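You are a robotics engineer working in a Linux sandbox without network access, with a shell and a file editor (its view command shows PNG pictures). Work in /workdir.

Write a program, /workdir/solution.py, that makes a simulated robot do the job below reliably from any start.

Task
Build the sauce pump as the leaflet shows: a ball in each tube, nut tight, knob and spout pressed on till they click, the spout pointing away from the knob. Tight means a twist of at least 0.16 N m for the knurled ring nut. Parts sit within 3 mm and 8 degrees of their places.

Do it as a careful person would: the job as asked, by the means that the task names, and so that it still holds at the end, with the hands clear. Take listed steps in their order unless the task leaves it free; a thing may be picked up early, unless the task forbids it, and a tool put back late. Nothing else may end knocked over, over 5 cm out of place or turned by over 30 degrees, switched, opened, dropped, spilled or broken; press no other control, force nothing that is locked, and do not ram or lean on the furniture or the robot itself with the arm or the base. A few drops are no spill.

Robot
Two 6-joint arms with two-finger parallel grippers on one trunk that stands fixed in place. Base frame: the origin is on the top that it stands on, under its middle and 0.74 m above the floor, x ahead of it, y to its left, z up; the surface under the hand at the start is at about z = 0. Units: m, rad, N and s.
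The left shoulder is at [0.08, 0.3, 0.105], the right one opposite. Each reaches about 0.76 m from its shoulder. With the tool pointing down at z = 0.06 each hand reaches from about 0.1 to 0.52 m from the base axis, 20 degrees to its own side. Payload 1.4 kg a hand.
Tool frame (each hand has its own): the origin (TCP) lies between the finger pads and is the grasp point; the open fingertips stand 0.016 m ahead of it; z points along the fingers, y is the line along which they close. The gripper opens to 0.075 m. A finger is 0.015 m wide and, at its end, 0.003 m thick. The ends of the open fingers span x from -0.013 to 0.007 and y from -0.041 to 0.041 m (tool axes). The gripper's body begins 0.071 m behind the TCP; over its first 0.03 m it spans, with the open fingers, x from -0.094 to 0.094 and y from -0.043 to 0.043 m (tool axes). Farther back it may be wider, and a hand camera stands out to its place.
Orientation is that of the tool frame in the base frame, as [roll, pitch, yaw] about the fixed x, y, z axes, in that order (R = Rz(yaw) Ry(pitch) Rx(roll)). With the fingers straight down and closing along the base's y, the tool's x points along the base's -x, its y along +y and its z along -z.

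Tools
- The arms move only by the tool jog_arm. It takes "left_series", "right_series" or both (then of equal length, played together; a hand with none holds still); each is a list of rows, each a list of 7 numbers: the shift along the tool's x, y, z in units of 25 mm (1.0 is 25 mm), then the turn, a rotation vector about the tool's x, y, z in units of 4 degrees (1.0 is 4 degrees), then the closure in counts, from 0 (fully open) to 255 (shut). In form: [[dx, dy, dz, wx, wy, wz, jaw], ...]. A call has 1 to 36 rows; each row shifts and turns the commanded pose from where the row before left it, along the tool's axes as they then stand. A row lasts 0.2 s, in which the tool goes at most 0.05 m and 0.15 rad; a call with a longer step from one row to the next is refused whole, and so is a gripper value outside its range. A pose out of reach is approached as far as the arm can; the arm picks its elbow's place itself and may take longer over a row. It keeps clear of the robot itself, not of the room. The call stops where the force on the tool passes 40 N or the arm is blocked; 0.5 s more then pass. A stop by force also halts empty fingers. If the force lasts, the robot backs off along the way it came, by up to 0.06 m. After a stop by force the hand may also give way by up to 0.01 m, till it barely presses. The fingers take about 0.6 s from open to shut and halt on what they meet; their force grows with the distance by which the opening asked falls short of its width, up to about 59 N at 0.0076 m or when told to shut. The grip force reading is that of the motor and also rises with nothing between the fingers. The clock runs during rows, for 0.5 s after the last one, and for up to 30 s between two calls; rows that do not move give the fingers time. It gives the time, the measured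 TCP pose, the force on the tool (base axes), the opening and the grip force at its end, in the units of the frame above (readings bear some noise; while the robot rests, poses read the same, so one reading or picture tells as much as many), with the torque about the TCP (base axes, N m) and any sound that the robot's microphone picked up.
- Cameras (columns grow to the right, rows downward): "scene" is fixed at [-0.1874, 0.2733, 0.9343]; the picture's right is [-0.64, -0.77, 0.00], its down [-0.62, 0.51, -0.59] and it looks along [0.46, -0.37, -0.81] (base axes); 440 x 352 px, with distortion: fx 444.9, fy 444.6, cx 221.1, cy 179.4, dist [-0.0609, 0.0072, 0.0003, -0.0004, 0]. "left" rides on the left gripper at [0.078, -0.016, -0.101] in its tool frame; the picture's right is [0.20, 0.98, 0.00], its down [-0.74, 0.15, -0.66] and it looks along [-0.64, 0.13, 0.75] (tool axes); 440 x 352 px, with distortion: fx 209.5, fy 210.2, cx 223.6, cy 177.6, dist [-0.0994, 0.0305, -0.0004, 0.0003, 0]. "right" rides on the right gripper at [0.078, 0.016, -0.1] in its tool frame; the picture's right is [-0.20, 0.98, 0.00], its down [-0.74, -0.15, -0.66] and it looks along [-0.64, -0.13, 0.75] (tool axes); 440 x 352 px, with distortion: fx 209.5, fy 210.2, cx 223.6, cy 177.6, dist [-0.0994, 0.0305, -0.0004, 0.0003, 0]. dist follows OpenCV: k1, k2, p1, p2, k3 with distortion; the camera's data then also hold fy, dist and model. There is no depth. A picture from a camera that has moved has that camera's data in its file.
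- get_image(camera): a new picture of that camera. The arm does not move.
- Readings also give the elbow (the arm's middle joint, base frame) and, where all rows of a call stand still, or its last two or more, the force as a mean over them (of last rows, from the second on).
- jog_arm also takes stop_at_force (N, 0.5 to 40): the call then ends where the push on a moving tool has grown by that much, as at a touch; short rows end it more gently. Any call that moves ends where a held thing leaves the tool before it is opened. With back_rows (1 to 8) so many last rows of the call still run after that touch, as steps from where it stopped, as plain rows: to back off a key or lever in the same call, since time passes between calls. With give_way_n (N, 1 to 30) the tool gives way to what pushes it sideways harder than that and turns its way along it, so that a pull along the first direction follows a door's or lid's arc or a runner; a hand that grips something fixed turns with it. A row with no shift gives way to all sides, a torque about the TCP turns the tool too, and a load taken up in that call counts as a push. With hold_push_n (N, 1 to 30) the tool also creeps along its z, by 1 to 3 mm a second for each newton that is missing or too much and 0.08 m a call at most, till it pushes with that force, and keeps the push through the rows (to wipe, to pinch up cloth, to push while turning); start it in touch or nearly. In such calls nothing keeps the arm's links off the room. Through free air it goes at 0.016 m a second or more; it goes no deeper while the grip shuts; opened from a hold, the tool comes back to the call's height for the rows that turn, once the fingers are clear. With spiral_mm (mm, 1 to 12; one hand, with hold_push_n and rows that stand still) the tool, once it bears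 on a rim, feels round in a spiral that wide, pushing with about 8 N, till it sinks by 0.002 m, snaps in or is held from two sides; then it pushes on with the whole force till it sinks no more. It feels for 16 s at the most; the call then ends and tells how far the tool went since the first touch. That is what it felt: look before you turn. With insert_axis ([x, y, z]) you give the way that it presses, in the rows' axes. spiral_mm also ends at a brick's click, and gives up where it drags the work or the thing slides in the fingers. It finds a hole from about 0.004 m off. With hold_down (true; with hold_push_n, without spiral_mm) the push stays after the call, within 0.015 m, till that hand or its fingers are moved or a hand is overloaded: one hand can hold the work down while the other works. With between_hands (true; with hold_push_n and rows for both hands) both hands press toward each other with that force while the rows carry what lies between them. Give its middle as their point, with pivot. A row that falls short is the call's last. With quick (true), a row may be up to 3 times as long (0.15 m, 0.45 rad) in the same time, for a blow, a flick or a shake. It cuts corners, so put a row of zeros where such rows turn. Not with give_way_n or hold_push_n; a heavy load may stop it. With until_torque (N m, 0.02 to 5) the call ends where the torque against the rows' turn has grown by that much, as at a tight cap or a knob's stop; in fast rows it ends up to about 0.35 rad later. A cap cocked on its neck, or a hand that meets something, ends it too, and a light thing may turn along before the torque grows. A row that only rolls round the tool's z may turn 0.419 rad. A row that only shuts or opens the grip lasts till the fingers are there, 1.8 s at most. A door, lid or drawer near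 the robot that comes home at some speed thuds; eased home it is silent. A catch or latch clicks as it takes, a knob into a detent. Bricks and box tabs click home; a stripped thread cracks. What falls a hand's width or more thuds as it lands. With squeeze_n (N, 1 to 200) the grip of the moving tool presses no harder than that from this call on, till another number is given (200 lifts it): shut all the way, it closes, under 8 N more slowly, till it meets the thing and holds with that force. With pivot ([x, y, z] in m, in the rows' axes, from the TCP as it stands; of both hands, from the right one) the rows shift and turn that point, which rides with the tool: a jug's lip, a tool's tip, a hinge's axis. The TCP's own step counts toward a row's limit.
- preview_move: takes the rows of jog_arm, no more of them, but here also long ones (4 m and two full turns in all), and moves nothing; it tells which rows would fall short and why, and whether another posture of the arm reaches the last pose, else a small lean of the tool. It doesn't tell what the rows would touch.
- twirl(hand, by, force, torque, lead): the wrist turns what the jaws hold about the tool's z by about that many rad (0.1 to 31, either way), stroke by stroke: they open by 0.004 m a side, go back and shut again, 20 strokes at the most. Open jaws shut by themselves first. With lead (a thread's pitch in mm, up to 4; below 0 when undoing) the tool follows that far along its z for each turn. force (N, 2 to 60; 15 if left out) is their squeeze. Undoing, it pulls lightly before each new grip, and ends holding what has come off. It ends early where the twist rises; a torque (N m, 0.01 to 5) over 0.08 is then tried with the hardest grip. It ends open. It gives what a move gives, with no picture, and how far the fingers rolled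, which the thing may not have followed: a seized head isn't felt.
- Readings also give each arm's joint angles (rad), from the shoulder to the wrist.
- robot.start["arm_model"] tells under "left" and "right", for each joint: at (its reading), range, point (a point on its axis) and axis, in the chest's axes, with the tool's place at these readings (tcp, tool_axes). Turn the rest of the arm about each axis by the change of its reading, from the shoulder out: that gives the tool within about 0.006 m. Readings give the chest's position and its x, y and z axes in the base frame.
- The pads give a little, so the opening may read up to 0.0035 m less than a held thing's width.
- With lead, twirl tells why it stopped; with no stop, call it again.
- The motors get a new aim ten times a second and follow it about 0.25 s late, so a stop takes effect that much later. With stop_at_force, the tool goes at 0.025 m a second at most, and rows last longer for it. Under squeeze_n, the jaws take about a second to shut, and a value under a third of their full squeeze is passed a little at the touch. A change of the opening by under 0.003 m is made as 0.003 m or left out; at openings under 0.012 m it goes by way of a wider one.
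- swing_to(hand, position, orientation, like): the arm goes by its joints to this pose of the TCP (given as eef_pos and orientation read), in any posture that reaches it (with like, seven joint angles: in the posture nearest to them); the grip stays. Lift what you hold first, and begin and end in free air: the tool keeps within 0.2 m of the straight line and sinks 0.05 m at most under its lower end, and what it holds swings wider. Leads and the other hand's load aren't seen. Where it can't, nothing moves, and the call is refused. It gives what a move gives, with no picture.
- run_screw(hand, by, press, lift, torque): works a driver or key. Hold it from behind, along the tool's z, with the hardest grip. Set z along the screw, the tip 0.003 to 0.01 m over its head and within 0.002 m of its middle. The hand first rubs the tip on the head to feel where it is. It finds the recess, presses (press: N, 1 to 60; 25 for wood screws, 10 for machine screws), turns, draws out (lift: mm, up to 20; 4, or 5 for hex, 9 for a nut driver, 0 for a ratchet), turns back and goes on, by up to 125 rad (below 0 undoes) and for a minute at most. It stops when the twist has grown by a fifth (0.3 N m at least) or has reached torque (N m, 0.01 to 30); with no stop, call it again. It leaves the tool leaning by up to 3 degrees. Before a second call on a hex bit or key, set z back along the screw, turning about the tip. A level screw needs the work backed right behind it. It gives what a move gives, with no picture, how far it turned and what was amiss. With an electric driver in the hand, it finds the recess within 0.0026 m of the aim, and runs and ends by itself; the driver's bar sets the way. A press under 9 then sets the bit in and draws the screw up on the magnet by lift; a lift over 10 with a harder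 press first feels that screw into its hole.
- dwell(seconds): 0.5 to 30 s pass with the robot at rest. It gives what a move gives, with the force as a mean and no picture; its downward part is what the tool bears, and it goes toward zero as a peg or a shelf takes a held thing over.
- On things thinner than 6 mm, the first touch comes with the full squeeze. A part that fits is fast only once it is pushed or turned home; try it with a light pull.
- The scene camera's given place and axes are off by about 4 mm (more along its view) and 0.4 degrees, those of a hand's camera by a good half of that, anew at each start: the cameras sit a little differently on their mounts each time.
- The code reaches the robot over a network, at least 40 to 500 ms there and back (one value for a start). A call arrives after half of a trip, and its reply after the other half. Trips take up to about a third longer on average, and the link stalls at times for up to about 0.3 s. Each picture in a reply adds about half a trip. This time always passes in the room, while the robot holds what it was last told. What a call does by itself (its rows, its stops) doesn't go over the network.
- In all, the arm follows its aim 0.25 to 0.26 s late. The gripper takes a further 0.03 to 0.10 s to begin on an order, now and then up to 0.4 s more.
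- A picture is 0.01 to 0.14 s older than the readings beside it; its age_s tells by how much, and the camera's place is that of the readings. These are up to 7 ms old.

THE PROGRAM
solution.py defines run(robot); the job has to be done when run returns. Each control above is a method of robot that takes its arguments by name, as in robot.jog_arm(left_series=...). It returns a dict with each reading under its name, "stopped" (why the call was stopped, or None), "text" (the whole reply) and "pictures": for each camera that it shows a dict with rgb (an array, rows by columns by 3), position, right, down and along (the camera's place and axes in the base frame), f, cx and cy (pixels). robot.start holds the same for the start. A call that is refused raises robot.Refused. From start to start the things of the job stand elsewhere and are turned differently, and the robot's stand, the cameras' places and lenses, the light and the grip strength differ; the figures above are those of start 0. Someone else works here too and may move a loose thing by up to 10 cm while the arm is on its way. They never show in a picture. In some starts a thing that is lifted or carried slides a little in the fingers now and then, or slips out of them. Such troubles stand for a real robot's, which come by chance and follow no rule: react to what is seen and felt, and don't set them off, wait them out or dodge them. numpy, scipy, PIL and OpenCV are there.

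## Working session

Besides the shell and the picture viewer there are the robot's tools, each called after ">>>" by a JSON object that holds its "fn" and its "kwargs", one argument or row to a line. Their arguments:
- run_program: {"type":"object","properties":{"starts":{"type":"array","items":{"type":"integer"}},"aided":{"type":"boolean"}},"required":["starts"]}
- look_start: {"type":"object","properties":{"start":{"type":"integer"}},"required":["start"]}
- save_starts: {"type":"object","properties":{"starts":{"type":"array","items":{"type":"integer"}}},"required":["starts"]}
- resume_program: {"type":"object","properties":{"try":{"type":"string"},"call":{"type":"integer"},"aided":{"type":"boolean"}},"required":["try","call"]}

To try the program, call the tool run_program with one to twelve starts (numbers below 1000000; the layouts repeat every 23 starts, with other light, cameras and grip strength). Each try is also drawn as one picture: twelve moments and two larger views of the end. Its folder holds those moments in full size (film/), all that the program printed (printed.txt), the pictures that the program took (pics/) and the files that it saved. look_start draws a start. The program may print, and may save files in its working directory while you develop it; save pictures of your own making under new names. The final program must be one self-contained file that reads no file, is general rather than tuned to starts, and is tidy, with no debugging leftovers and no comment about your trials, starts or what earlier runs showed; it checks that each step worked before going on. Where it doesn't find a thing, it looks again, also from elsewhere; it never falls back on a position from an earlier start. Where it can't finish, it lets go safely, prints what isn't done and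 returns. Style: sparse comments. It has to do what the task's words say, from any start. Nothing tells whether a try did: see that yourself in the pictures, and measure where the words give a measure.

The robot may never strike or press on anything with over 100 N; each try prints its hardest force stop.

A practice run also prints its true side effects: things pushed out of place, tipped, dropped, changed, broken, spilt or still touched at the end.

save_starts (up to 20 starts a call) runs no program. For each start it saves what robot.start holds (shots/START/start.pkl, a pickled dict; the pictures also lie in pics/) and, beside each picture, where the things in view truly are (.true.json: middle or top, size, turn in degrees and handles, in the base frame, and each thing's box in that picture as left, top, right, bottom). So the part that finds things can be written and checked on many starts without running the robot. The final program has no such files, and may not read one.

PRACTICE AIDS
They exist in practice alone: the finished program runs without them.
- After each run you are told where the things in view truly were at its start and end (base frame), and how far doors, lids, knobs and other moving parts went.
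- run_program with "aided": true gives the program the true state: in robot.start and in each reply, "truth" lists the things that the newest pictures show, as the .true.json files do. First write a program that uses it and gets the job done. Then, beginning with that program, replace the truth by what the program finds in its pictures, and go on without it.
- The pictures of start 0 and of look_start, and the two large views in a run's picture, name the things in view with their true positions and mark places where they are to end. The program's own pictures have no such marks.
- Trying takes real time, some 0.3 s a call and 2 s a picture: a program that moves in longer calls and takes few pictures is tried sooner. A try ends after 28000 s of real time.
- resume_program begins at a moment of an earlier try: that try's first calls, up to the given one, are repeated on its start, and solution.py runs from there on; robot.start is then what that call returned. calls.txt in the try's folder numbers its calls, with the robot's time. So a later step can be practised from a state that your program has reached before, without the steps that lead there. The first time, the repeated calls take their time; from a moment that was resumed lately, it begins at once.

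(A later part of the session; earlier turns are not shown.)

```bash
cd /workdir; cat src/30_parts.py src/70_room.py; cat build.sh mk.sh; ls dev runs 2>/dev/null | head -100
```

```text
# ---------------------------------------------------------------- the parts

BIG_TUBE, SMALL_TUBE, TUBE_TOP = -0.0309, 0.0343, 0.130
CROCK_TOP, CROCK_FLOOR = 0.110, 0.008
PEGS = np.array([(-90, 35, 9.3, 27), (-25, 35, 10.5, 27), (-95, -40, 6, 16), (-45, -40, 6, 16), (15, -40, 5, 17),
                 (80, -40, 5, 17)])


def crock_skins():
    profile = ((2, 0), (0, 2), (0, 108.2), (0.7, 109.4), (2, 110), (3.9, 110), (5.2, 109.4), (5.9, 108.2), (5.9, 6))
    return [np.array([rounded(75 - i, 50 - i, 15 - i, z) for i, z in profile])]


def body_skins():
    big, small = BIG_TUBE * 1000, SMALL_TUBE * 1000
    a, b = np.linspace(1.525, 2 * np.pi - 1.525, 18), np.linspace(-1.525, 1.525, 14)
    foot = np.c_[np.r_[big + 20 * np.cos(a), small + 17 * np.cos(b)], np.r_[20 * np.sin(a), 17 * np.sin(b)]]
    return [capped([np.c_[foot, np.full(32, z)] for z in (0, 15)]),
            lathe([(18, 15), (18, 130), (14.8, 130), (14.8, 15)], big),
            lathe([(10.9, 15), (10.9, 130), (7.8, 130), (7.8, 15)], small)]


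def lid_skins():
    return [block((-76, -51, 0), (76, 51, 2)), block((-40, 48.6, 2), (40, 51, 17)),
            block((-40, -51, 2), (40, -48.6, 17)),
            lathe([(20, 2), (19, 2), (19, 0)], -30), lathe([(13.2, 2), (12.2, 2), (12.2, 0)], 35)]


def spout_skins():
    path = bent([(0, 36.6), (0, 61.2), (57.5, 69.2), (69.9, 50.8)], (13.2, 9.5))
    tip = path[-1] + unit(path[-1] - path[-2]) * 9.8
    return [lathe([(11.2, 8), (12.4, 0), (15, 0), (15, 29.8), (5.4, 36.6), (5.4, 36.7)]), pipe(path, 5.4),
            capped(pipe(np.array([path[-1], tip]), 6))]


def leaflet_skins():
    return [put(shift(0, -96, 4.7) @ about(0, np.radians(60)), block((-210, 0, -3), (210, 301.4, 0)))]


def board_skins():
    pegs = [lathe([(r, 10), (r, z), (0, z)], x, y, 16) for x, y, r, z in PEGS]
    return [block((-125, -70, 0), (125, 70, 10))] + pegs


class Kind:
    """What is known of a sort of part. Its origin is at its foot and its z points up when it stands.

    rests: the ways it may lie, as (axis, degrees about it, spread in rad). turning: the holds to turn or press it by.
    least: the share of its outline that a picture has to confirm.
    """

    def __init__(self, name, skins, colour, rests, holds=(), turning=(), mass=0.01, squeeze=0, lathed=False, flips=False,
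                 least=0.3, layer="fine"):
        self.name, self.colour, self.holds, self.turning = name, colour, holds, turning
        self.mass, self.squeeze, self.lathed, self.flips, self.least = mass, squeeze, lathed, flips, least
        self.shape = Shape(skins, layer)
        self.rests = np.array([about(axis, np.radians(angle)) for axis, angle, _ in rests])
        self.wobble = np.array([rest[2] for rest in rests])
        step = float(np.clip(self.shape.radius / 20, 0.002, 0.01))
        strewn = self.shape.surface(int(4 * self.shape.areas.sum() / step ** 2))[0]
        self.points = np.vstack([thinned(self.shape.P, 0.002), thinned(strewn, step)])
        self.hull = thinned(self.points, max(0.008, self.shape.radius / 8))
        self.corners = self.points[np.unique((self.points @ DIRECTIONS.T).argmax(0))]

    @functools.cache
    def aspect(self, direction):
        """Samples as seen from a direction: edges, points a little along them, the surface and a halo round it."""
        shape = self.shape
        eye = shape.middle + DIRECTIONS[direction] * (0.3 + shape.radius)
        i, face = RANDOM.permutation(shape.edges(eye)), shape.surface(300)[0]
        halo = shape.P[np.resize(i, 400)]
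        halo = halo + unit(np.cross(halo - eye, RANDOM.normal(size=(400, 3)))) * (0.004 + 0.06 * shape.radius)
        beside = [~shape.hides(eye, 2 * (halo + k * (shape.P[np.resize(i, 400)] - halo)) - eye) for k in (0, 0.7)]
        groups = (shape.P[i], shape.P[i] + shape.tangent[i] * 0.001, face[~shape.hides(eye, face)], halo[np.all(beside, 0)])
        return np.float32([np.resize(group, (48, 3)) for group in groups])


class Hold:
    """A place to grip: the fingers close across the z of its frame, or only along its y if it is flat.

    They may reach `below` under its origin; `deepest` is how far up the pads it may come, and `aside` how far off
    the tool's axis. A weak hold only does for moving a thing about on the table.
    """

    def __init__(self, frame, width, below, deepest=0.0, cost=0.0, flat=False, weak=False, aside=2.0):
        self.frame, self.cost, self.flat, self.weak = pose(frame[:3, 3] / 1000, frame[:3, :3]), cost, flat, weak
        self.width, self.below, self.deepest, self.aside = np.array([width, below, deepest, aside]) / 1000


STANDING, LYING, LEANING, HEAD_DOWN = (0, 0, 0), (0, 90, 0.1), (0, 40, 0.15), (0, 180, 0)
CROCK = Kind("crock", crock_skins(), "tan", [STANDING])
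BOARD = Kind("board", board_skins(), "tan", [STANDING], least=0.45)
LEAFLET = Kind("leaflet", leaflet_skins(), "white", [STANDING], least=0.7)
BODY = Kind("body", body_skins(), "steel", [STANDING, LYING, (0, -90, 0.1)], mass=0.2, squeeze=200,
            holds=[Hold(shift(x, 0, z), width, 30, cost=(x > 0) / 2 + (z < 118))
                   for x, width in ((-30.9, 36), (34.3, 21.8)) for z in (118, 70)])
LID = Kind("lid", lid_skins(), "steel", [STANDING], mass=0.12, squeeze=200,
           holds=[Hold(shift(x, y, 11), 2.4, 7.5, cost=abs(x) / 50, flat=True) for x in (-15, 0, 15) for y in (-49.8, 49.8)])
SPOUT = Kind("spout", spout_skins(), "steel", [(0, 105, 0.15), (0, -105, 0.15), (1, 42, 0.1)], mass=0.06, squeeze=200,
             holds=[Hold(shift(z=17), 30, 17, 2), Hold(shift(z=46), 10.8, 99, 4, 2, weak=True),
                    *(Hold(shift(x, 0, 61.2 + 0.14 * x) @ about(1, 1.43), 10.8, 99, 4, x / 13, weak=True) for x in (20, 40))],
             turning=[Hold(shift(9, 0, 56), 10.8, 16, flat=True),
                      Hold(shift(17, 0, 63.6) @ about(1, -0.14), 10.8, 16, 5, 1.5, flat=True)], least=0.25)
SPRING = Kind("spring", [lathe([(0, 0), (12.5, 0), (12.5, 50), (0, 50)])], "steel", [STANDING, LYING], lathed=True,
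              flips=True, squeeze=25, least=0.25, layer="filled", holds=[Hold(shift(z=40), 26, 12, 2)])
BALL = Kind("ball", [lathe([(0, 0)] + [(5.6 * np.sin(t), 7 - 5.6 * np.cos(t)) for t in np.linspace(0.6, np.pi, 11)], n=24)],
            "steel", [STANDING], lathed=True, squeeze=20, least=0.25, layer="matte",
            holds=[Hold(shift(z=6.4), 12.8, 6.4), Hold(shift(z=6.4), 12.8, 6.4, cost=3, aside=-2.6)])
PLUNGER = Kind("plunger", [lathe([(0, 0), (14.1, 0), (14.1, 15.5), (6, 15.5), (6, 113.5), (4.5, 115), (0, 115)])],
               "steel", [STANDING, LYING], lathed=True, mass=0.08, squeeze=200,
               holds=[Hold(shift(z=102), 12, 30), Hold(shift(z=85), 12, 10, cost=0.5)])
NUT = Kind("nut", [lathe([(0, 0), (23.9, 0), (23.9, 22.2), (22.1, 24), (6.4, 24), (6.4, 14)])], "steel", [STANDING],
           lathed=True, mass=0.06, squeeze=40, holds=[Hold(shift(z=13), 47.8, 12)], turning=[Hold(shift(z=25), 47.8, 24)])
COLLAR = Kind("collar", [lathe([(7.1, 6.5), (7.1, 0), (12.8, 0), (12.8, 13), (7.1, 13), (7.1, 6.5)])], "white",
              [STANDING, LEANING, LYING], lathed=True, flips=True, squeeze=20, holds=[Hold(shift(z=7.5), 25.6, 6.5)])
KNOB = Kind("knob", [lathe([(0, 0), (11.2, 0), (11.2, 15), (20.2, 17), (20.2, 25), (15.6, 32), (0, 32)])], "red",
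            [STANDING, (0, 60, 0.2), HEAD_DOWN], lathed=True, squeeze=200, holds=[Hold(shift(z=21), 40.4, 18, 2)],
            turning=[Hold(shift(z=21), 40.4, 18)])


class Thing:
    """A part in the room. While a hand holds it, T is its pose in the tool frame."""

    def __init__(self, kind, T):
        self.kind, self.T, self.hand = kind, T, None
        self.missed_in = None  # the first view that showed its place empty
        self.blind_spots = []  # where a camera has wrongly missed it

    def where(self):
        return self.T if self.hand is None else self.hand.tool() @ self.T

    def miss(self, view):
        if not any(size(view.T[:3, 3] - eye) < 0.06 for eye in self.blind_spots):
            self.missed_in = self.missed_in or view


# ---------------------------------------------------------------- moving about

POLE = np.array([[0, 0, 0.01, 0.062], [0, 0, 0.05, 0.045]] + [[-0.03, y, 0.03, 0.06] for y in np.linspace(-0.24, 0.24, 9)]
                + [[0.015 - 0.3 * z, 0, z, 0.028] for z in np.arange(0.08, 0.66, 0.03)])
TALLEST = 0.135


class Room(Belief):
    """Plans moves that keep clear of the things, the furniture and the robot."""

    def all_of(self, kind):
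        return [t for t in self.things if t.kind is kind]

    def before_wall(self, P):
        """How far the points are in front of the leaflet's prop, behind which nothing is known."""
        room = np.ones(P.shape[:-1])
        for leaflet in self.all_of(LEAFLET):
            room = 0.09 - (P - leaflet.T[:3, 3]) @ leaflet.T[:3, 1]
        return room

    def ground(self, P):
        height = np.zeros(P.shape[:-1])
        for board in self.all_of(BOARD):
            height += 0.01 * (abs((P - board.T[:3, 3]) @ board.T[:3, :2]) < [0.126, 0.071]).all(-1)
        return height

    def obstacles(self, arm, moved=None, parked=False):
        """A function that gives the clearance of the arm and its load at rows of joint readings.

        moved: other poses for some of the things, or None for those that are to be left out.
        """
        poses = {t: t.T for t in self.things if t.hand is None} | (moved or {})
        points = [put(T, t.kind.points) for t, T in poses.items() if T is not None]
        tree = cKDTree(np.vstack(points + [[[0, 0, -1]]]), balanced_tree=False)
        other = self.other(arm)
        robot = [POLE] + [[[0.06, 0.3 * a.side, z, 0.05] for z in (0.02, 0.06)] for a in self.arms]
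        if not (parked and other.usable):
            centres, radii, fingers = other.balls(other.q, other.width)
            robot.append(np.c_[centres, np.maximum(radii, 0.01) + 0.025][np.r_[:fingers:9, fingers:len(radii)]])
        robot = np.vstack(robot)
        robot_tree = cKDTree(robot[:, :3])

        def clearance(q, opening=None, load=None, floor=0.0, tips=0.0):
            """floor: a height to stay above. tips: how much nearer to the ground the fingers may come."""
            centres, radii, fingers = arm.balls(q, max(arm.width, arm.opening()) if opening is None else opening)
            is_finger = np.arange(len(radii)) < fingers
            radii = radii + 0.005 * ~is_finger + 0.002 * (is_finger & (radii > 0.006))
            shoulder = size(centres[:, -7:, None] - centres[:, None, [0, fingers // 2, -18]]).min((1, 2)) - 0.08
            height = centres[..., 2] - np.maximum(self.ground(centres) - tips * is_finger, np.c_[floor] - tips)
            if load is not None:
                carried = put(arm.frames(q)[3], load)
                centres, radii = np.concatenate([carried, centres], 1), np.r_[np.full(len(load), 0.002), radii]
                height = np.c_[carried[..., 2] - 0.5 * np.c_[floor], height]
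            room = np.minimum(tree.query(centres, distance_upper_bound=0.08)[0], self.before_wall(centres))
            far, i = robot_tree.query(centres[:, :-7], 2, distance_upper_bound=0.15)
            far = (far - np.r_[robot[:, 3], 0][i]).min(2) - 0.008
            room[:, :-7] = np.minimum(room[:, :-7], np.minimum(far, height[:, :-7]))
            return np.minimum((room - radii).min(1), shoulder)

        return clearance

    def route(self, arm, goal):
        """The corners of a short free way through random postures. Away from its ends it stays above all parts."""
        clearance, load = self.obstacles(arm), arm.load()
        nodes = ends = np.array([arm.goal, goal])
        at_ends, tools = clearance(ends, load=load) - 0.002, arm.frames(ends)[3]
        lowest = put(tools, np.zeros((1, 3)) if load is None else load)[..., 2].min(1)

        def margins(q):
            """The clearance at each of the joint readings, unless their nearness to an end excuses it."""
            away = size((arm.frames(q)[3][:, None, :3, 3] - tools[:, :3, 3])[..., :2])
            room = clearance(q, load=load, floor=np.clip((lowest - 0.1 + 1.2 * away).min(1), 0, TALLEST - 0.01))
            room[room >= (at_ends + 0.15 * size((q[:, None] - ends) * SWEEP)).min(1)] = np.inf
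            return np.where(leeway(q) > min(0.02, leeway(ends).min() - 0.01), room, -1)

        def least(a, b):
            q = np.linspace(a, b, int(size((b - a) * SWEEP) / 0.012) + 4)
            rough = margins(q[np.r_[2:len(q):7, -3]]).min()
            return rough if rough < 0.008 else margins(q).min()

        tested = {}
        for stray, margin in ((0, 0.018), (0.12, 0.018), (0.25, 0.015), (0.45, 0.012), (0.3, 0.009), (0.8, 0.009), (0.2, 0.004)):
            mix = np.clip(RANDOM.uniform(-0.4, 1.4, (90, 1)), 0, 1)
            q = ends[0] + mix * (ends[1] - ends[0]) + stray * RANDOM.normal([0, -0.9, 0, 0, 0, 0], 0.7, (90, 6))
            if not stray:
                leaned = ends[:, None] - np.outer([0.12, 0.25, 0.45], [0, 1, 0, -0.2, 0, 0])
                steps = np.array([0.03, 0.07, 0.12])
                backed = np.hstack([shift(z=steps) @ tools[:, None], tools[:, None] @ shift(z=-steps[:2])])
                q = np.hstack([leaned, arm.solve(backed)]).reshape(-1, 6)
                q = q[np.isfinite(q).all(1)]
            nodes = np.vstack([nodes, q[margins(q) > margin][:18]])
            cost = size((nodes[:, None] - nodes) * SWEEP) + 0.03
            for (a, b), room in tested.items():
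                cost[a, b] = cost[b, a] = cost[a, b] * (room > margin)
            for _ in range(130):
                before, way = dijkstra(cost, indices=0, return_predecessors=True)[1], [1]
                if before[1] < 0:
                    break
                while way[0]:
                    way.insert(0, before[way[0]])
                for a, b in sorted(zip(way, way[1:]), key=min):
                    if (a, b) not in tested:
                        tested[a, b] = least(nodes[a], nodes[b])
                    if tested[a, b] <= margin:
                        cost[a, b] = cost[b, a] = 0
                        break
                else:
                    return nodes[way]
        raise Trouble(f"the {arm.name} arm finds no free way")

    def travel(self, arm, goal, settle=False):
        if not arm.aim_known:
            arm.synchronise()
        corners, path = self.route(arm, goal), []
        speed = 1.0 if arm.held is None else 0.7
        for a, b in zip(corners, corners[1:]):
            rows = int(max(size((b - a) * SWEEP) / 0.05, size(b - a) / 0.15) / speed) + 1
            t = np.linspace(0, 1, rows + 2)[1:]
            path.append(a + np.outer(t - np.sin(2 * np.pi * t) / 14, b - a))
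        arm.parked, arm.bias = False, arm.bias / 2
        arm.trail = []
        try:
            arm.drive(np.vstack(path), settle=settle)
        finally:
            arm.trail = [arm.goal[None]]

    def park(self, arm):
        if arm.usable and not arm.parked:
            q = np.array([self.stance(arm, heading) for heading in (-0.4, 0, 0.4, 0.8)])
            self.travel(arm, q[self.first_clear(arm, q, 0.03) or 0])
            arm.parked = True

    def outlooks(self, arm, targets, near, far, n=1500):
        """Random joint readings that put one of the targets into the clear part of the picture, and the cameras."""
        targets = targets[RANDOM.integers(len(targets), size=n)]
        heading = np.arctan2(targets[:, 1] - 0.3 * arm.side, targets[:, 0] - 0.06)
        a = RANDOM.uniform([-0.7, 1.6, -1, -2], [0.7, 3.3, 1, 2], (n, 4)).T
        camera = about(2, heading + a[0]) @ about(1, a[1]) @ about(0, a[2]) @ about(2, a[3]) @ arm.eye()
        spot = unit(RANDOM.uniform([-0.3, -0.6, 1], [0.3, -0.35, 1], (n, 3))) * RANDOM.uniform(near, far, (n, 1))
        camera[:, :3, 3] = targets - (camera[:, :3, :3] @ spot[..., None])[..., 0]
        q = arm.solve(camera @ inv(arm.eye()), exact=False)
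        good = leeway(q) > 0.06
        return q[good], camera[good]

    def first_clear(self, arm, q, margin, floor=0.0):
        """The index of the first of the joint readings that has this margin, with the other arm parked."""
        clearance = self.obstacles(arm, parked=True)
        for first in range(0, min(len(q), 200), 20):
            good = np.flatnonzero(clearance(q[first:first + 20], load=arm.load(), floor=floor) > margin)
            if len(good):
                return first + good[0]
        return None

    def stance(self, arm, heading, tilt=0.45, reach=0.2, height=0.25):
        """A posture with the hand drawn in over the arm's foot; a positive heading is toward the middle."""
        T = shift(0.06, 0.3 * arm.side) @ about(2, -arm.side * heading) @ shift(reach, 0, height) @ about(1, np.pi - tilt)
        return joints(arm.side, T)


#!/bin/bash
# build.sh [dev files...]: concatenates src into solution.py (and dev/core.py for offline use)
cd /workdir; cat src/*.py > dev/core.py; cat dev/core.py "$@" > solution.py
#!/bin/bash
# mk.sh [run-folder step]: dev build, optionally resuming from a saved state
cd /workdir; if [ -n "$1" ]; then echo "RESUME=('/workdir/runs/$1/state$2.pkl',$2)" > dev/_r.py; grep "STEP $2 " runs/$1/dev.txt; else echo "RESUME=None" > dev/_r.py; fi
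./build.sh dev/log.py dev/trace.py dev/_r.py ${MAIN:-dev/p_main.py}
dev:
_m.py
_r.py
_t.py
ba.py
ba2.py
ba7.pkl
ba7b.pkl
bl.py
bl2.py
boxcal.py
cal_cache.py
core.py
crops.py
e1.py
e2.py
ed.py
em.py
em2.py
em7.pkl
fake.py
fg.py
fing.py
fing2.py
fr.py
fr2.py
geo.py
h1.py
h2.py
h3.py
hx.py
hx2.py
ie.py
kin.py
lead.py
lg.sh
log.py
ms.py
mv.py
p_dith.py
p_exp.py
p_fric.py
p_grip.py
p_main.py
p_press.py
p_survey.py
pe.py
pl.py
poses7.pkl
py
rp.py
rv.py
s1.py
s2.py
s3.py
s4.py
s5.py
s6.py
s7.py
sh.py
shapes0.py
sl.py
sp.py
sp2.pkl
sp2.py
spb.py
spf.py
t1.py
t2.py
tr.py
trace.py
util.py
x_knob.py
x_nut.py

runs:
016_start1
016_start3
016_start4
016_start5
019_start1
020_start1
020_start3
020_start4
020_start5
020_start6
020_start8
021_start10
021_start11
021_start4
021_start5
021_start6
021_start7
021_start8
021_start9
022_start11
023_start1
024_start11
024_start12
024_start3
```

```bash
cd /workdir; cat src/40_arm.py; cat dev/main.py 2>/dev/null | head -150
```

```text
# ---------------------------------------------------------------- the arms

LINKS = np.array([0.02, 0.264, 0.245, 0.06, 0.074, 0.1663, 0.044])
LOW = np.array([-2.583, -1.535, 0.035, -1.535, 0.035, -2.059])
HIGH = np.array([3.019, 2.059, 3.054, 1.535, 3.106, 2.059])
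STIFFNESS = np.array([80.0, 80, 80, 10, 10, 10])
FRICTION = np.array([5, 6, 9, -7, -6.5, 6.5]) / 1000  # as lag in rad; the signs make a shake cancel at the tool
SHAKE = np.geomspace(3.5, 1.5, 7) * (-1) ** np.arange(7)
SWEEP = np.array([0.4, 0.45, 0.4, 0.25, 0.2, 0.1])  # roughly how far the hand goes per rad of each joint
OPEN = 0.075

# How far the true arm may be from its readings. The last two change as it moves.
DOUBTS = dict(zero=[0.01, 0.015, 0.02, 0.06, 0.025, 0.035], flex=[0.002, 0.003, 0.01], play=[0.002] * 3 + [0.005] * 3,
              links=[0.0015] * 7, base=[0.02] * 3 + [0.015] * 3, mount=[0.002] * 3 + [0.003] * 3,
              drift=[0.002] * 3 + [0.003] * 3, slack=[0.001] * 3 + [0.003] * 3)
DOUBT = np.concatenate(list(DOUBTS.values()))
SLOT = {name: slice(end - len(v), end)
        for (name, v), end in zip(DOUBTS.items(), np.cumsum([len(v) for v in DOUBTS.values()]))}

# Sections of a finger from its root to its tip: z, back and front x, thickness, gap to the pad's plane.
FINGER = np.array([[-66, -50, 13, 20, 3], [-55, -41, 7.8, 23.3, 3.5], [-18, -30.5, 7.8, 7.7, 0], [16, -7, 5.2, 2.3, 0]])


def finger_rings(swell):
    rings = capped([np.array([[f + swell, g, z], [f + swell, t + swell, z], [b - swell, min(t, 8) + swell, z],
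                              [b - swell, 0, z]]) + [0, 0, swell] for z, b, f, t, g in FINGER])
    return rings, (rings * [1, -1, 1])[:, ::-1]


def finger_balls():
    balls = []
    for z in (14.5, 11, 7, 3, -1, -6, -11, -17, -24, -32, -41, -51, -60):
        back, front, thick = (np.interp(z, FINGER[:, 0], FINGER[:, k]) for k in (1, 2, 3))
        r = max(thick / 2, 1.5)
        back = min(back, np.interp(z, [-58, -38, -18, 10], [-94, -58, -33, -11]))  # with the web behind the finger
        balls += [(x, r, z, r) for x in np.linspace(back + r, front - r, int((front - back) / (2 * r + 1)) + 1)]
    return np.array(balls) / 1000


FINGER_RINGS, FINGER_BALLS = finger_rings(0), finger_balls()
FINGERS, STOUT_FINGERS = ([Shape([rings]) for rings in finger_rings(swell)] for swell in (0, 1.2))
PALM = Shape([block((-94, -45, -104), (4, 45, -66)), block((-78, -34, -205), (-10, 34, -104)),
              block((4, -32, -125), (94, 32, -88))])
PALM_BALLS = np.array([(x, y, z, 9) for x, y, z in grid(np.linspace(-87, -1, 6), np.linspace(-36, 36, 5), [-77, -95])
                       if z > -80 or abs(y) > 30 or abs(x + 44) > 40]
                      + [(-44, 0, z, 37) for z in (-120, -145, -170)]
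                      + [(x, 0, -118, 12) for x in (5, 25, 45, 65)]) / 1000
LIMB = Shape([block((-36, -36, -30), (36, 36, 290))])


def chain(side, q, links=LINKS):
    """The frames of upper arm, forearm, wrist and tool at the joint angles q."""
    q, L = np.moveaxis(q, -1, 0), np.moveaxis(links, -1, 0)
    upper = shift(0.06, 0.3 * side, 0.105) @ about(2, -side * q[0]) @ shift(L[0]) @ about(1, q[1])
    fore = upper @ shift(z=L[1]) @ about(1, q[2])
    wrist = fore @ shift(-L[3], 0, L[2]) @ about(1, q[3])
    hand = wrist @ shift(z=L[4]) @ about(0, -side * (q[4] - np.pi / 2)) @ about(2, -side * q[5])
    return upper, fore, wrist, hand @ shift(L[6], 0, L[5])


def joints(side, T):
    """The joint angles at which the tool reads T; nan where it is out of reach."""
    w = put(T, np.array([-LINKS[6], 0, -LINKS[5]])) - [0.06, 0.3 * side, 0.105]
    heading = np.arctan2(w[..., 1], w[..., 0])
    M = about(2, -heading) @ T
    pitch = (np.arctan2(M[..., 0, 2], M[..., 2, 2]) + np.pi / 4) % (2 * np.pi) - np.pi / 4
    swing = -np.arcsin(np.clip(M[..., 1, 2], -1, 1))
    roll = yaw(about(0, -swing) @ about(1, -pitch) @ M)
    x, h = size(w[..., :2]) - LINKS[0] - LINKS[4] * np.sin(pitch), w[..., 2] - LINKS[4] * np.cos(pitch)
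    a, b = LINKS[1], np.hypot(LINKS[2], LINKS[3])
    bend = (x * x + h * h - a * a - b * b) / (2 * a * b)
    bend = np.arccos(np.where(abs(bend) < 1, bend, np.nan))
    q2 = np.arctan2(x, h) - np.arctan2(b * np.sin(bend), a + b * np.cos(bend))
    q3 = bend + np.arctan2(LINKS[3], LINKS[2])
    return np.stack([-side * heading, q2, q3, pitch - q2 - q3, np.pi / 2 - side * swing, -side * roll], -1)


def leeway(q):
    """How far the joints are from their stops, from a straight elbow and from a folded wrist."""
    room = np.minimum(q - LOW - [0, 0, 0.45, 0, 0.3, 0], HIGH - q - [0, 0, 0.2, 0, 0.3, 0]).min(-1)
    return np.nan_to_num(room, nan=-1.0)


def weight_torques(q):
    wrist = 1.5 * np.sin(q[..., 1:4].sum(-1)) * np.sin(q[..., 4])
    fore = q[..., 1] + q[..., 2]
    elbow = wrist + 4.6 * np.sin(fore) - 1.1 * np.cos(fore)
    return np.stack([elbow + 8 * np.sin(q[..., 1]), elbow, wrist], -1)


def seen_pose(picture):
    axes = np.c_[picture["right"], picture["down"], picture["along"]]
    return pose(picture["position"], Rotation.from_matrix(axes).as_matrix())


class Arm:
    """One arm: its calibration, and a drive that makes up for the friction and softness of its joints."""

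    def __init__(self, robot, name):
        self.robot, self.name, self.side = robot, name, 1.0 if name == "left" else -1.0
        self.errors = np.zeros(len(DOUBT))
        self.way, self.bias, self.travelled = np.zeros(6), np.zeros(6), np.zeros(6)
        self.held, self.jaw, self.heard, self.q = None, 0.0, "", None
        self.read(robot.start)
        self.goal = self.aim = self.q
        self.trail, self.mishaps = [], []
        self.aim_known, self.usable, self.parked, self.first_view = False, False, False, None
        self.mount = inv(chain(self.side, self.q)[3]) @ seen_pose(robot.start["pictures"][name])

    def read(self, reply):
        turn = Rotation.from_euler("xyz", reply[self.name + "_orientation"]).as_matrix()
        self.now_at(joints(self.side, pose(reply[self.name + "_eef_pos"], turn)))
        self.width = reply[self.name + "_gripper_width"]
        self.listen(reply)

    def listen(self, reply):
        self.heard += " ".join(line for line in reply["text"].splitlines() if line.startswith("heard"))

    def now_at(self, q):
        if self.q is not None:
            self.travelled += abs(q - self.q)
            self.way = np.clip(self.way + (q - self.q) / 0.005, -1, 1)
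        self.q = q

    def frames(self, q, errors=None, way=0.0):
        e = self.errors if errors is None else errors
        true = q + e[..., SLOT["zero"]] + e[..., SLOT["drift"]] + e[..., SLOT["slack"]] + e[..., SLOT["play"]] * way
        true[..., 1:4] += e[..., SLOT["flex"]] * weight_torques(q)
        foot = shift(0.06, 0.3 * self.side)
        base = nudge(foot, e[..., SLOT["base"]]) @ inv(foot)
        return [base @ T for T in chain(self.side, true, LINKS + e[..., SLOT["links"]])]

    def tool(self, errors=None):
        return self.frames(self.q, errors, self.way)[3]

    def eye(self, errors=None):
        """The camera in the tool frame."""
        return nudge(self.mount, (self.errors if errors is None else errors)[..., SLOT["mount"]])

    def solve(self, T, exact=True, way=0.0):
        """The joint readings at which the tool truly is at T."""
        foot = shift(0.06, 0.3 * self.side)
        rough = foot @ inv(nudge(foot, self.errors[SLOT["base"]]))
        want = joints(self.side, rough @ T)
        q = want - self.errors[SLOT["zero"]]
        for _ in range(2 * exact):
            q = q + want - joints(self.side, rough @ self.frames(q, way=way)[3])
        return q

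    def balls(self, q, opening):
        """Spheres that cover the arm at the joint readings q: centres, radii and how many belong to the fingers."""
        upper, fore, wrist, tool = self.frames(q)
        along = np.linspace(0, 1, 7)[:, None]
        groups = [(tool @ shift(y=opening / 2), FINGER_BALLS), (tool @ shift(y=-opening / 2), FINGER_BALLS * [1, -1, 1, 1]),
                  (tool, np.vstack([PALM_BALLS, [*put(self.mount, -0.009 * UP), 0.021]])),
                  (wrist, np.array([[0, 0, 0, 0.04], [0, 0, 0.04, 0.036], [0.045, 0, 0.074, 0.04]])),
                  (fore, along * [0, 0, 0.21, 0] + [-0.055, 0, 0.02, 0.038]),
                  (upper, along * [0, 0, 0.264, 0] + [0, 0, 0, 0.048])]
        centres = np.concatenate([put(T, b[:, :3]) for T, b in groups], -2)
        return centres, np.concatenate([b[:, 3] for _, b in groups]), 2 * len(FINGER_BALLS)

    def opening(self):
        return OPEN * (1 - self.jaw / 255)

    def load(self):
        return None if self.held is None else put(self.held.T, self.held.kind.hull)

    def fingers(self, shapes=FINGERS):
        return [(shape, shift(y=sign * self.width / 2)) for shape, sign in zip(shapes, (1, -1))]

    def solids(self):
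        upper, fore, _, tool = self.frames(self.q, way=self.way)
        return ([(shape, tool @ T) for shape, T in self.fingers(STOUT_FINGERS)]
                + [(PALM, tool), (LIMB, upper), (LIMB, fore @ shift(-0.055))])

    def effort(self, q, force, point):
        """How far the joints' aims must lead for a force at a point of the tool frame."""
        P = put(chain(self.side, q[..., None, :] + np.vstack([np.zeros(6), np.eye(6) * 1e-5]))[3], point)
        return ((P[..., 1:, :] - P[..., :1, :]) * np.asarray(force)[..., None, :]).sum(-1) / 1e-5 / STIFFNESS

    def sag(self, q):
        if self.held is None:
            return self.bias
        kind = self.held.kind
        return self.bias + self.effort(q, UP * 9.8 * kind.mass, put(self.held.T, kind.shape.middle))

    def synchronise(self):
        """Learns the commanded pose by naming one. Only in free air."""
        T = chain(self.side, self.q + self.sag(self.q))[3]
        self.read(self.robot.swing_to(hand=self.name, position=T[:3, 3].tolist(),
                                      orientation=Rotation.from_matrix(T[:3, :3]).as_euler("xyz").tolist()))
        self.aim, self.goal, self.aim_known = joints(self.side, T), self.q, True

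    def send(self, aims, **options):
        aims = np.vstack([self.aim, np.clip(aims, LOW + 0.005, HIGH - 0.005)])
        T = chain(self.side, aims)[3]
        step = gap(T[:-1], T[1:])
        pieces = np.maximum(size(step[:, :3]) / 0.046, size(step[:, 3:]) / 0.14).astype(int) + 1
        aims = np.vstack([aims[:1]] + [np.linspace(a, b, n + 1)[1:] for a, b, n in zip(aims, aims[1:], pieces)])
        T = chain(self.side, aims)[3]
        rows = gap(np.eye(4), inv(T[:-1]) @ T[1:]) / np.repeat([0.025, np.radians(4)], 3)
        rows = np.c_[rows, np.full(len(rows), self.jaw)]
        for first in range(0, len(rows), 36):
            reply = self.robot.jog_arm(**{self.name + "_series": rows[first:first + 36].tolist()}, **options)
            self.read(reply)
            if reply["stopped"] or "out of reach" in reply["text"]:
                self.goal = self.aim = self.q
                self.aim_known = False
                raise Trouble(f"the {self.name} arm {reply['stopped'] or 'fell short'}")
        self.aim = aims[-1]

    def drive(self, path, lead=0.0, shake=0.0, settle=False):
        """Goes through the joint readings of path, one a row. A shake frees the joints of their friction."""
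        path = np.atleast_2d(path)
        if shake:
            extra = np.outer((-1) ** np.arange(len(path)), FRICTION) * shake
        else:
            extra = np.clip(np.diff(path, axis=0, prepend=self.goal[None]) / 0.001, -1, 1) * abs(FRICTION)
        aims = path + self.sag(path) + lead
        end = aims[-1] + np.outer(np.r_[SHAKE, 0] if settle else [0], FRICTION)
        self.goal = path[-1]
        self.trail.append(path)
        self.send(np.vstack([aims + extra, end if settle or shake else aims[-1] + extra[-1]]))
        if settle or shake:
            self.way = self.way / 2
            self.travelled += 0.005

    def line(self, T, step=0.012, start=None):
        """The joint readings that take the tool straight to T."""
        start = self.frames(self.goal)[3] if start is None else start
        x = gap(start, T)
        n = int(max(size(x[:3]), size(x[3:]) * 0.15) / step) + 1
        path = self.solve(nudge(start, np.linspace(0, 1, n + 1)[1:, None] * x))
        if (leeway(path) < -0.02).any():
            raise Trouble(f"the {self.name} arm does not reach")
        return path

    def reach(self, T, tolerance=0.001, step=0.012):
        """Goes straight to T, in free air, and makes up for what the joints fall short."""
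        self.drive(self.line(T, step), settle=True)
        for _ in range(3):
            short = self.solve(T, way=self.way) - self.q
            if size(gap(self.tool(), T)[:3]) < tolerance:
                break
            if size(gap(self.frames(self.q)[3], self.frames(self.q + self.bias + short)[3])[:3]) > 0.02:
                raise Trouble(f"the {self.name} hand meets something")
            self.bias = self.bias + 0.7 * short
            self.drive(self.goal, settle=True)

    def retrace(self):
        """Backs out to where the last long move ended."""
        if not self.aim_known:
            self.synchronise()
        if self.trail:
            path = np.vstack(self.trail)[::-1]
            path = path[np.flatnonzero(size((path - path[0]) * SWEEP) < 0.004)[-1]:]
            self.bias = self.bias / 2
            self.drive(np.vstack([path[:-1:2], path[-1]]))
        self.trail = []

    def set_jaw(self, opening, squeeze=None):
        self.jaw = float(np.clip(255 * (1 - opening / OPEN), 0, 255))
        self.send(np.tile(self.aim, (1 if squeeze is None else 2, 1)), **({"squeeze_n": squeeze} if squeeze else {}))
```

```bash
cd /workdir; cat dev/trace.py dev/p_main.py dev/log.py dev/lg.sh; ls runs | tr '\n' ' '
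```

```text
_out=None;_R=None;_depth=[0]
def say(*a):
    global _out
    if _out is None: _out=open('dev.txt','w')
    print(f'{_R.n:4d} {_R.t:6.1f} {_time.process_time():5.1f}',' '*_depth[0],*a,file=_out,flush=True)
def _nm(o):
    if isinstance(o,Thing): return o.kind.name
    if isinstance(o,(Kind,Arm)): return o.name
    if isinstance(o,(float,np.floating)): return f'{o:.3f}'
    if isinstance(o,(int,bool,np.bool_,np.integer,str)) or o is None: return str(o)
    if isinstance(o,tuple): return '('+' '.join(map(_nm,o))+')'
    if isinstance(o,np.ndarray) and o.shape==(4,4): return f'T{(o[:3,3]*1000).round(1)}l{np.degrees(lean(o)):.0f}y{np.degrees(yaw(o)):.0f}'
    if isinstance(o,Seat): return 'seat' if o.base else 'spare'
    return '.'
def _wrap(cls,name,after=None,enter=False):
    f=getattr(cls,name)
    def g(s,*a,**k):
        if enter: say('>',name,*map(_nm,a))
        _depth[0]+=1
        try: r=f(s,*a,**k)
        except Trouble as e:
            _depth[0]-=1
            if not getattr(e,'told',0): say('!!',name,e);e.told=1
            raise
        _depth[0]-=1
        if not enter or r is not None: say(name,*map(_nm,a),'=',_nm(r),*(after(s,r,*a) if after else ()))
        return r
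    setattr(cls,name,g)
_sup={};_fit=fit
def fit(items,S):
    r=_fit(items,S)
    for it,x,s,l in zip(items,r[0],r[3],r[4]): _sup[it[1]]=(s,l,size(x[:3])*1000,r[5])
    return r
_obs=Belief.observe
def _observe(s,view,things,sure=0):
    _sup.clear();r=_obs(s,view,things,sure)
    if not sure: view.note=getattr(view,'note','')+' '+' '.join(f"{t.kind.name[:4]}{'+' if ok else '-'}{_sup[t.kind.shape][0]*100:.0f}"+(f'/{_sup[t.kind.shape][2]:.1f}mm' if len(things)==1 else '') for t,ok in r.items())
    if not hasattr(view,'n'): view.n=_R.n
    _pk.dump((view.n,view.T,[(t.kind.name,t.where()) for t in s.things],view.free.shape),_shots);_shots.flush()
    return r
Belief.observe=_observe
_wrap(Scout,'look',lambda s,r,*a:[getattr(s.views[-1],'note',''),f'P{s.share(s.views[-1],s.pump())[0]*100:.0f}',*(['held',_nm(a[0].held.T)] if a[0].held else [])])
_wrap(Scout,'best_guess');_wrap(Belief,'calibrate',lambda s,r,V:[round(sum(v.found for v in V)),sum(v.found>0 for v in V),len(V)]);_wrap(Planner,'plan',lambda s,r,*a:[_nm(r[1])])
_wrap(Arm,'reach',lambda s,r,T,*a:['miss',(gap(s.tool(),T)[:3]*1000).round(1),'bias',(s.bias*1000).round()])
_wrap(Arm,'set_jaw',lambda s,r,*a:['w',round(s.width*1000,1)])
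_wrap(Hands,'height');_wrap(Hands,'stroke');_wrap(Hands,'wiggle');_wrap(Job,'tube_holds');_wrap(Planner,'round_grip',lambda s,r,*a:[_nm(r[2][0]),len(r[2]),r[1].cost] if r[0] else []);_wrap(Hands,'swivel');_wrap(Job,'peer',enter=True);_wrap(Scout,'look_over',enter=True)
for _n in ('inspect','swing'): _wrap(Job,_n,enter=True)
for _n in ('locate','pick','lower','sink','release','press'):
    if hasattr(Hands,_n): _wrap(Hands,_n,enter=True)
_rf=Belief.refit
def _refit(s,view,things,*a,**k):
    b=s.share(view,things)[0];T=things[0].T;r=_rf(s,view,things,*a,**k)
    if r: say('REFIT',things[0].kind.name,f'{b:.2f}>{s.share(view,things)[0]:.2f}',(gap(T,things[0].T)*[1000,1000,1000,57,57,57]).round(1))
    _pk.dump((view.n if hasattr(view,'n') else _R.n,view.T,[(t.kind.name,t.where()) for t in s.things],view.free.shape),_shots)
    return r
Belief.refit=_refit
_read=Arm.read
def _rd(s,reply):
    _read(s,reply)
    if _R and (reply.get('stopped') or any(w in reply['text'].lower() for w in ('sound','click','thud','hear','crack'))): say('TEXT',reply.get('stopped'),[l for l in reply['text'].splitlines() if l.startswith('heard')])
Arm.read=_rd
def start_dev(robot,resume=None):
    global _R,_shots
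    _R=Logged(robot);_shots=open('shots.pkl','wb')
    return Job(_R) if resume is None else undump(resume,_R)
def truth_line():
    return ' | '.join(f"{KINDS[o['name']].name} {o['centre'][:2]} {o['foot_top_z']} y{o['yaw']:.0f} t{o['tilt']}" for o in getattr(_R,'last',[]) if o['name'] in KINDS and o['foot_top_z'][1]>.012 and KINDS[o['name']] not in(LEAFLET,BOARD) and any(size(np.subtract(o['centre'],p['centre'])[:2])<.08 for p in _R.last if p['name']=='sauce crock'))

class Over(BaseException): pass
def run(robot):
    job=start_dev(robot,RESUME[0] if RESUME else None);rec=Job.recover
    def guard(f):
        def g(*a):
            if _R.t>3600: raise Over
            try: return f(*a)
            except Exception as e:
                say('TROUBLE',e if isinstance(e,Trouble) else ''.join(_tb.format_exc().splitlines(True)[-9:]));dump(job,f'trouble{_R.n}.pkl');notes.append(f'{k}:{str(e)[4:44]}');raise
        return g
    Job.recover=guard(rec);notes=[]
    try:
        for k,(name,step) in enumerate(job.steps()):
            if RESUME and k<RESUME[1]: continue
            dump(job,f'state{k}.pkl');say('==== STEP',k,name)
            if job.attempt(guard(step),8): print('failed',name);break
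            say('truth',truth_line())
            if k==0: say('things',[t.kind.name+_nm(t.T) for t in job.things])
    except Over: print('over',name)
    print('cpu',round(_time.process_time()),'calls',_R.n,notes[:8])

import pickle as _pk, time as _time, traceback as _tb, os as _os
np.set_printoptions(precision=3,suppress=True,linewidth=200)
class Logged:
    def __init__(s,robot):
        s.r=robot; s.start=robot.start; s.Refused=robot.Refused; s.f=open('log.pkl','wb'); s.n=0; s.t=0; s.truth={}; s.put('start',{},robot.start)
    def put(s,n,a,r):
        s.t=r.get('time',s.t)
        if r.get('pictures') and r.get('truth') is not None: s.last=r['truth']
        r=dict(r); r['pictures']={k:{**p,'rgb':cv2.imencode('.png',np.asarray(p['rgb'],np.uint8)[:(400 if k=='scene' else ROWS)])[1]} for k,p in (r.get('pictures') or {}).items()}
        _pk.dump((n,a,r),s.f); s.f.flush()
    def __getattr__(s,n):
        def f(**a):
            r=getattr(s.r,n)(**a); s.n+=1; s.put(n,a,r); return r
        return f
KINDS={'sauce crock':CROCK,'pump body':BODY,'plunger':PLUNGER,'pump lid':LID,'knurled ring nut':NUT,'portion collar':COLLAR,'pump knob':KNOB,'valve ball':BALL,'parts board':BOARD,'leaflet':LEAFLET,'pump spring':SPRING,'pump spout':SPOUT}
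def tpose(o): return shift(*o['centre'][:2],o['foot_top_z'][0])@about(2,np.radians(o['yaw']))
def _named():
    D={k:v for k,v in globals().items() if isinstance(v,(type,Kind,Shape))}
    for k,v in list(D.items()):
        if isinstance(v,Kind):
            D[k+'.shape']=v.shape
            for i,h in enumerate([*v.holds,*v.turning]): D[f'{k}.h{i}']=h
    for k in ('FINGERS','STOUT_FINGERS'):
        for i,h in enumerate(globals()[k]): D[f'{k}{i}']=h
    return D
def dump(job,path):
    ids={id(v):k for k,v in _named().items() if not(isinstance(v,type) and v.__module__!=Kind.__module__)};ids[id(job.robot)]='robot'
    class P(_pk.Pickler):
        def persistent_id(s,o): return ids.get(id(o))
    views,job.views=job.views,job.views[-2:]
    with open(path,'wb') as f: P(f).dump(job)
    job.views=views
def undump(path,robot):
    D=_named();D['robot']=robot
    class U(_pk.Unpickler):
        def persistent_load(s,k): return D[k]
    return U(open(path,'rb')).load()
#!/bin/bash
# lg.sh run [from-pattern] [width]
awk -v p="${2:-STEP 1}" '$0~p{f=1} f' /workdir/runs/$1/dev.txt | sed -E 's/ +/ /g; s/ = None//; s/\[ /[/g; s/ \]/]/g' | cut -d' ' -f2,5- | cut -c1-${3:-150}
016_start1 016_start3 016_start4 016_start5 019_start1 020_start1 020_start3 020_start4 020_start5 020_start6 020_start8 021_start10 021_start11 021_start4 021_start5 021_start6 021_start7 021_start8 021_start9 022_start11 023_start1 024_start11 024_start12 024_start3 024_start4 024_start5 024_start6 024_start8 024_start9 025_start0 025_start1 025_start10 025_start13 025_start14 025_start15 025_start16 025_start17 025_start27 025_start7 
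```

```bash
cd /workdir; dev/lg.sh 025_start14 "STEP 4" 220 | head -40
```

```text
146 ==== STEP 4 spring
147 plan spring seat = (right T[-4.4 2.6 44.9]l150y150 . 0.046 seat 19) T[-4.4 2.6 44.9]l150y150
147 > pick right spring T[-4.4 2.6 44.9]l150y150 . 0.046
149 look right spring = True spri+55/2.4mm P0
153 reach T[591.1 -320.9 64.4]l150y-172 0.002 miss [0.5 -0.7 -0.7] bias [-0. -13. 9. -9. 2. -1.]
154 look right spring = True knob+50 spri+53/0.7mm P0
158 reach T[601.8 -319.4 45.3]l150y-172 0.001 miss [-2.3 -1.6 -1.3] bias [1. -0. -1. -4. 1. -2.]
159 look right spring = True knob+48 spri+47/0.4mm P0
163 reach T[601.9 -319.4 45.2]l150y-172 0.001 miss [-0.2 -0.7 -0.9] bias [-1. -7. -0. -1. 2. -4.]
164 look right spring = True knob+49 spri+50/0.4mm P0
165 set_jaw 0 25 w 26.0
167 look right spring = True spri+43/1.1mm P0 held T[18.8 -0.1 43.5]l150y146
167 REFIT spring 0.43>0.53 [-2.6 1.3 2.5 -1. -4.8 1.6]
167 plan spring seat = (right T[-4.2 2.5 48.6]l155y152 . 0.000 seat 19) T[-4.2 2.5 48.6]l155y152
167 > lower right seat 19
169 look right spring = True boar+52 croc+73 knob+55 lid+45 body+47 plun+38 spri+34/0.5mm P57 held T[16.4 1.2 45.6]l155y149
170 reach T[320.9 -159.3 191.6]l154y-147 0.001 miss [-0.5 -0.4 0.1] bias [-1. -4. -0. -1. 1. -2.]
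171 look right spring = True boar+52 croc+69 knob+56 lid+43 body+46 plun+37 spri+32/0.5mm P55 held T[16.6 1.4 45.1]l154y149
171 > sink right seat 19 0.018 0.003
171 height right seat 19 = 0.031
172 height right seat 19 = 0.019
172 sink right seat 19 0.018 0.003 = True
172 > sink right seat 19 0 0.006
172 height right seat 19 = 0.019
173 height right seat 19 = 0.006
174 height right seat 19 = 0.001
174 sink right seat 19 0 0.006 = True
174 > release right 0.034
175 set_jaw 0.034 w 33.8
176 > peer -0.031
178 look right body = True leaf+90 boar+51 croc+74 body+67/0.6mm P70
178 REFIT crock 0.70>0.78 [-0.6 0.4 -0. -0. 0. 0.1]
178 peer -0.031 = .
178 tube_holds spring -0.031 = True
178 truth crock [0.3, -0.13] [0.0, 0.11] y136 t0 | body [0.302, -0.13] [0.008, 0.138] y136 t0 | ball [0.324, -0.151] [0.021, 0.04] y90 t66 | spring [0.324, -0.152] [0.04, 0.09] y93 t0
178 ==== STEP 5 plunger
179 plan plunger seat = (right T[-0.9 1.6 101.2]l158y120 . 0.032 seat 21) T[-0.9 1.6 101.2]l158y120
179 > pick right plunger T[-0.9 1.6 101.2]l158y120 . 0.032
181 REFIT plunger 0.33>0.45 [-1.1 -0.7 0. 0. 0. 0.]
181 look right plunger = True leaf+87 lid+41 plun+33/0.3mm P0
```

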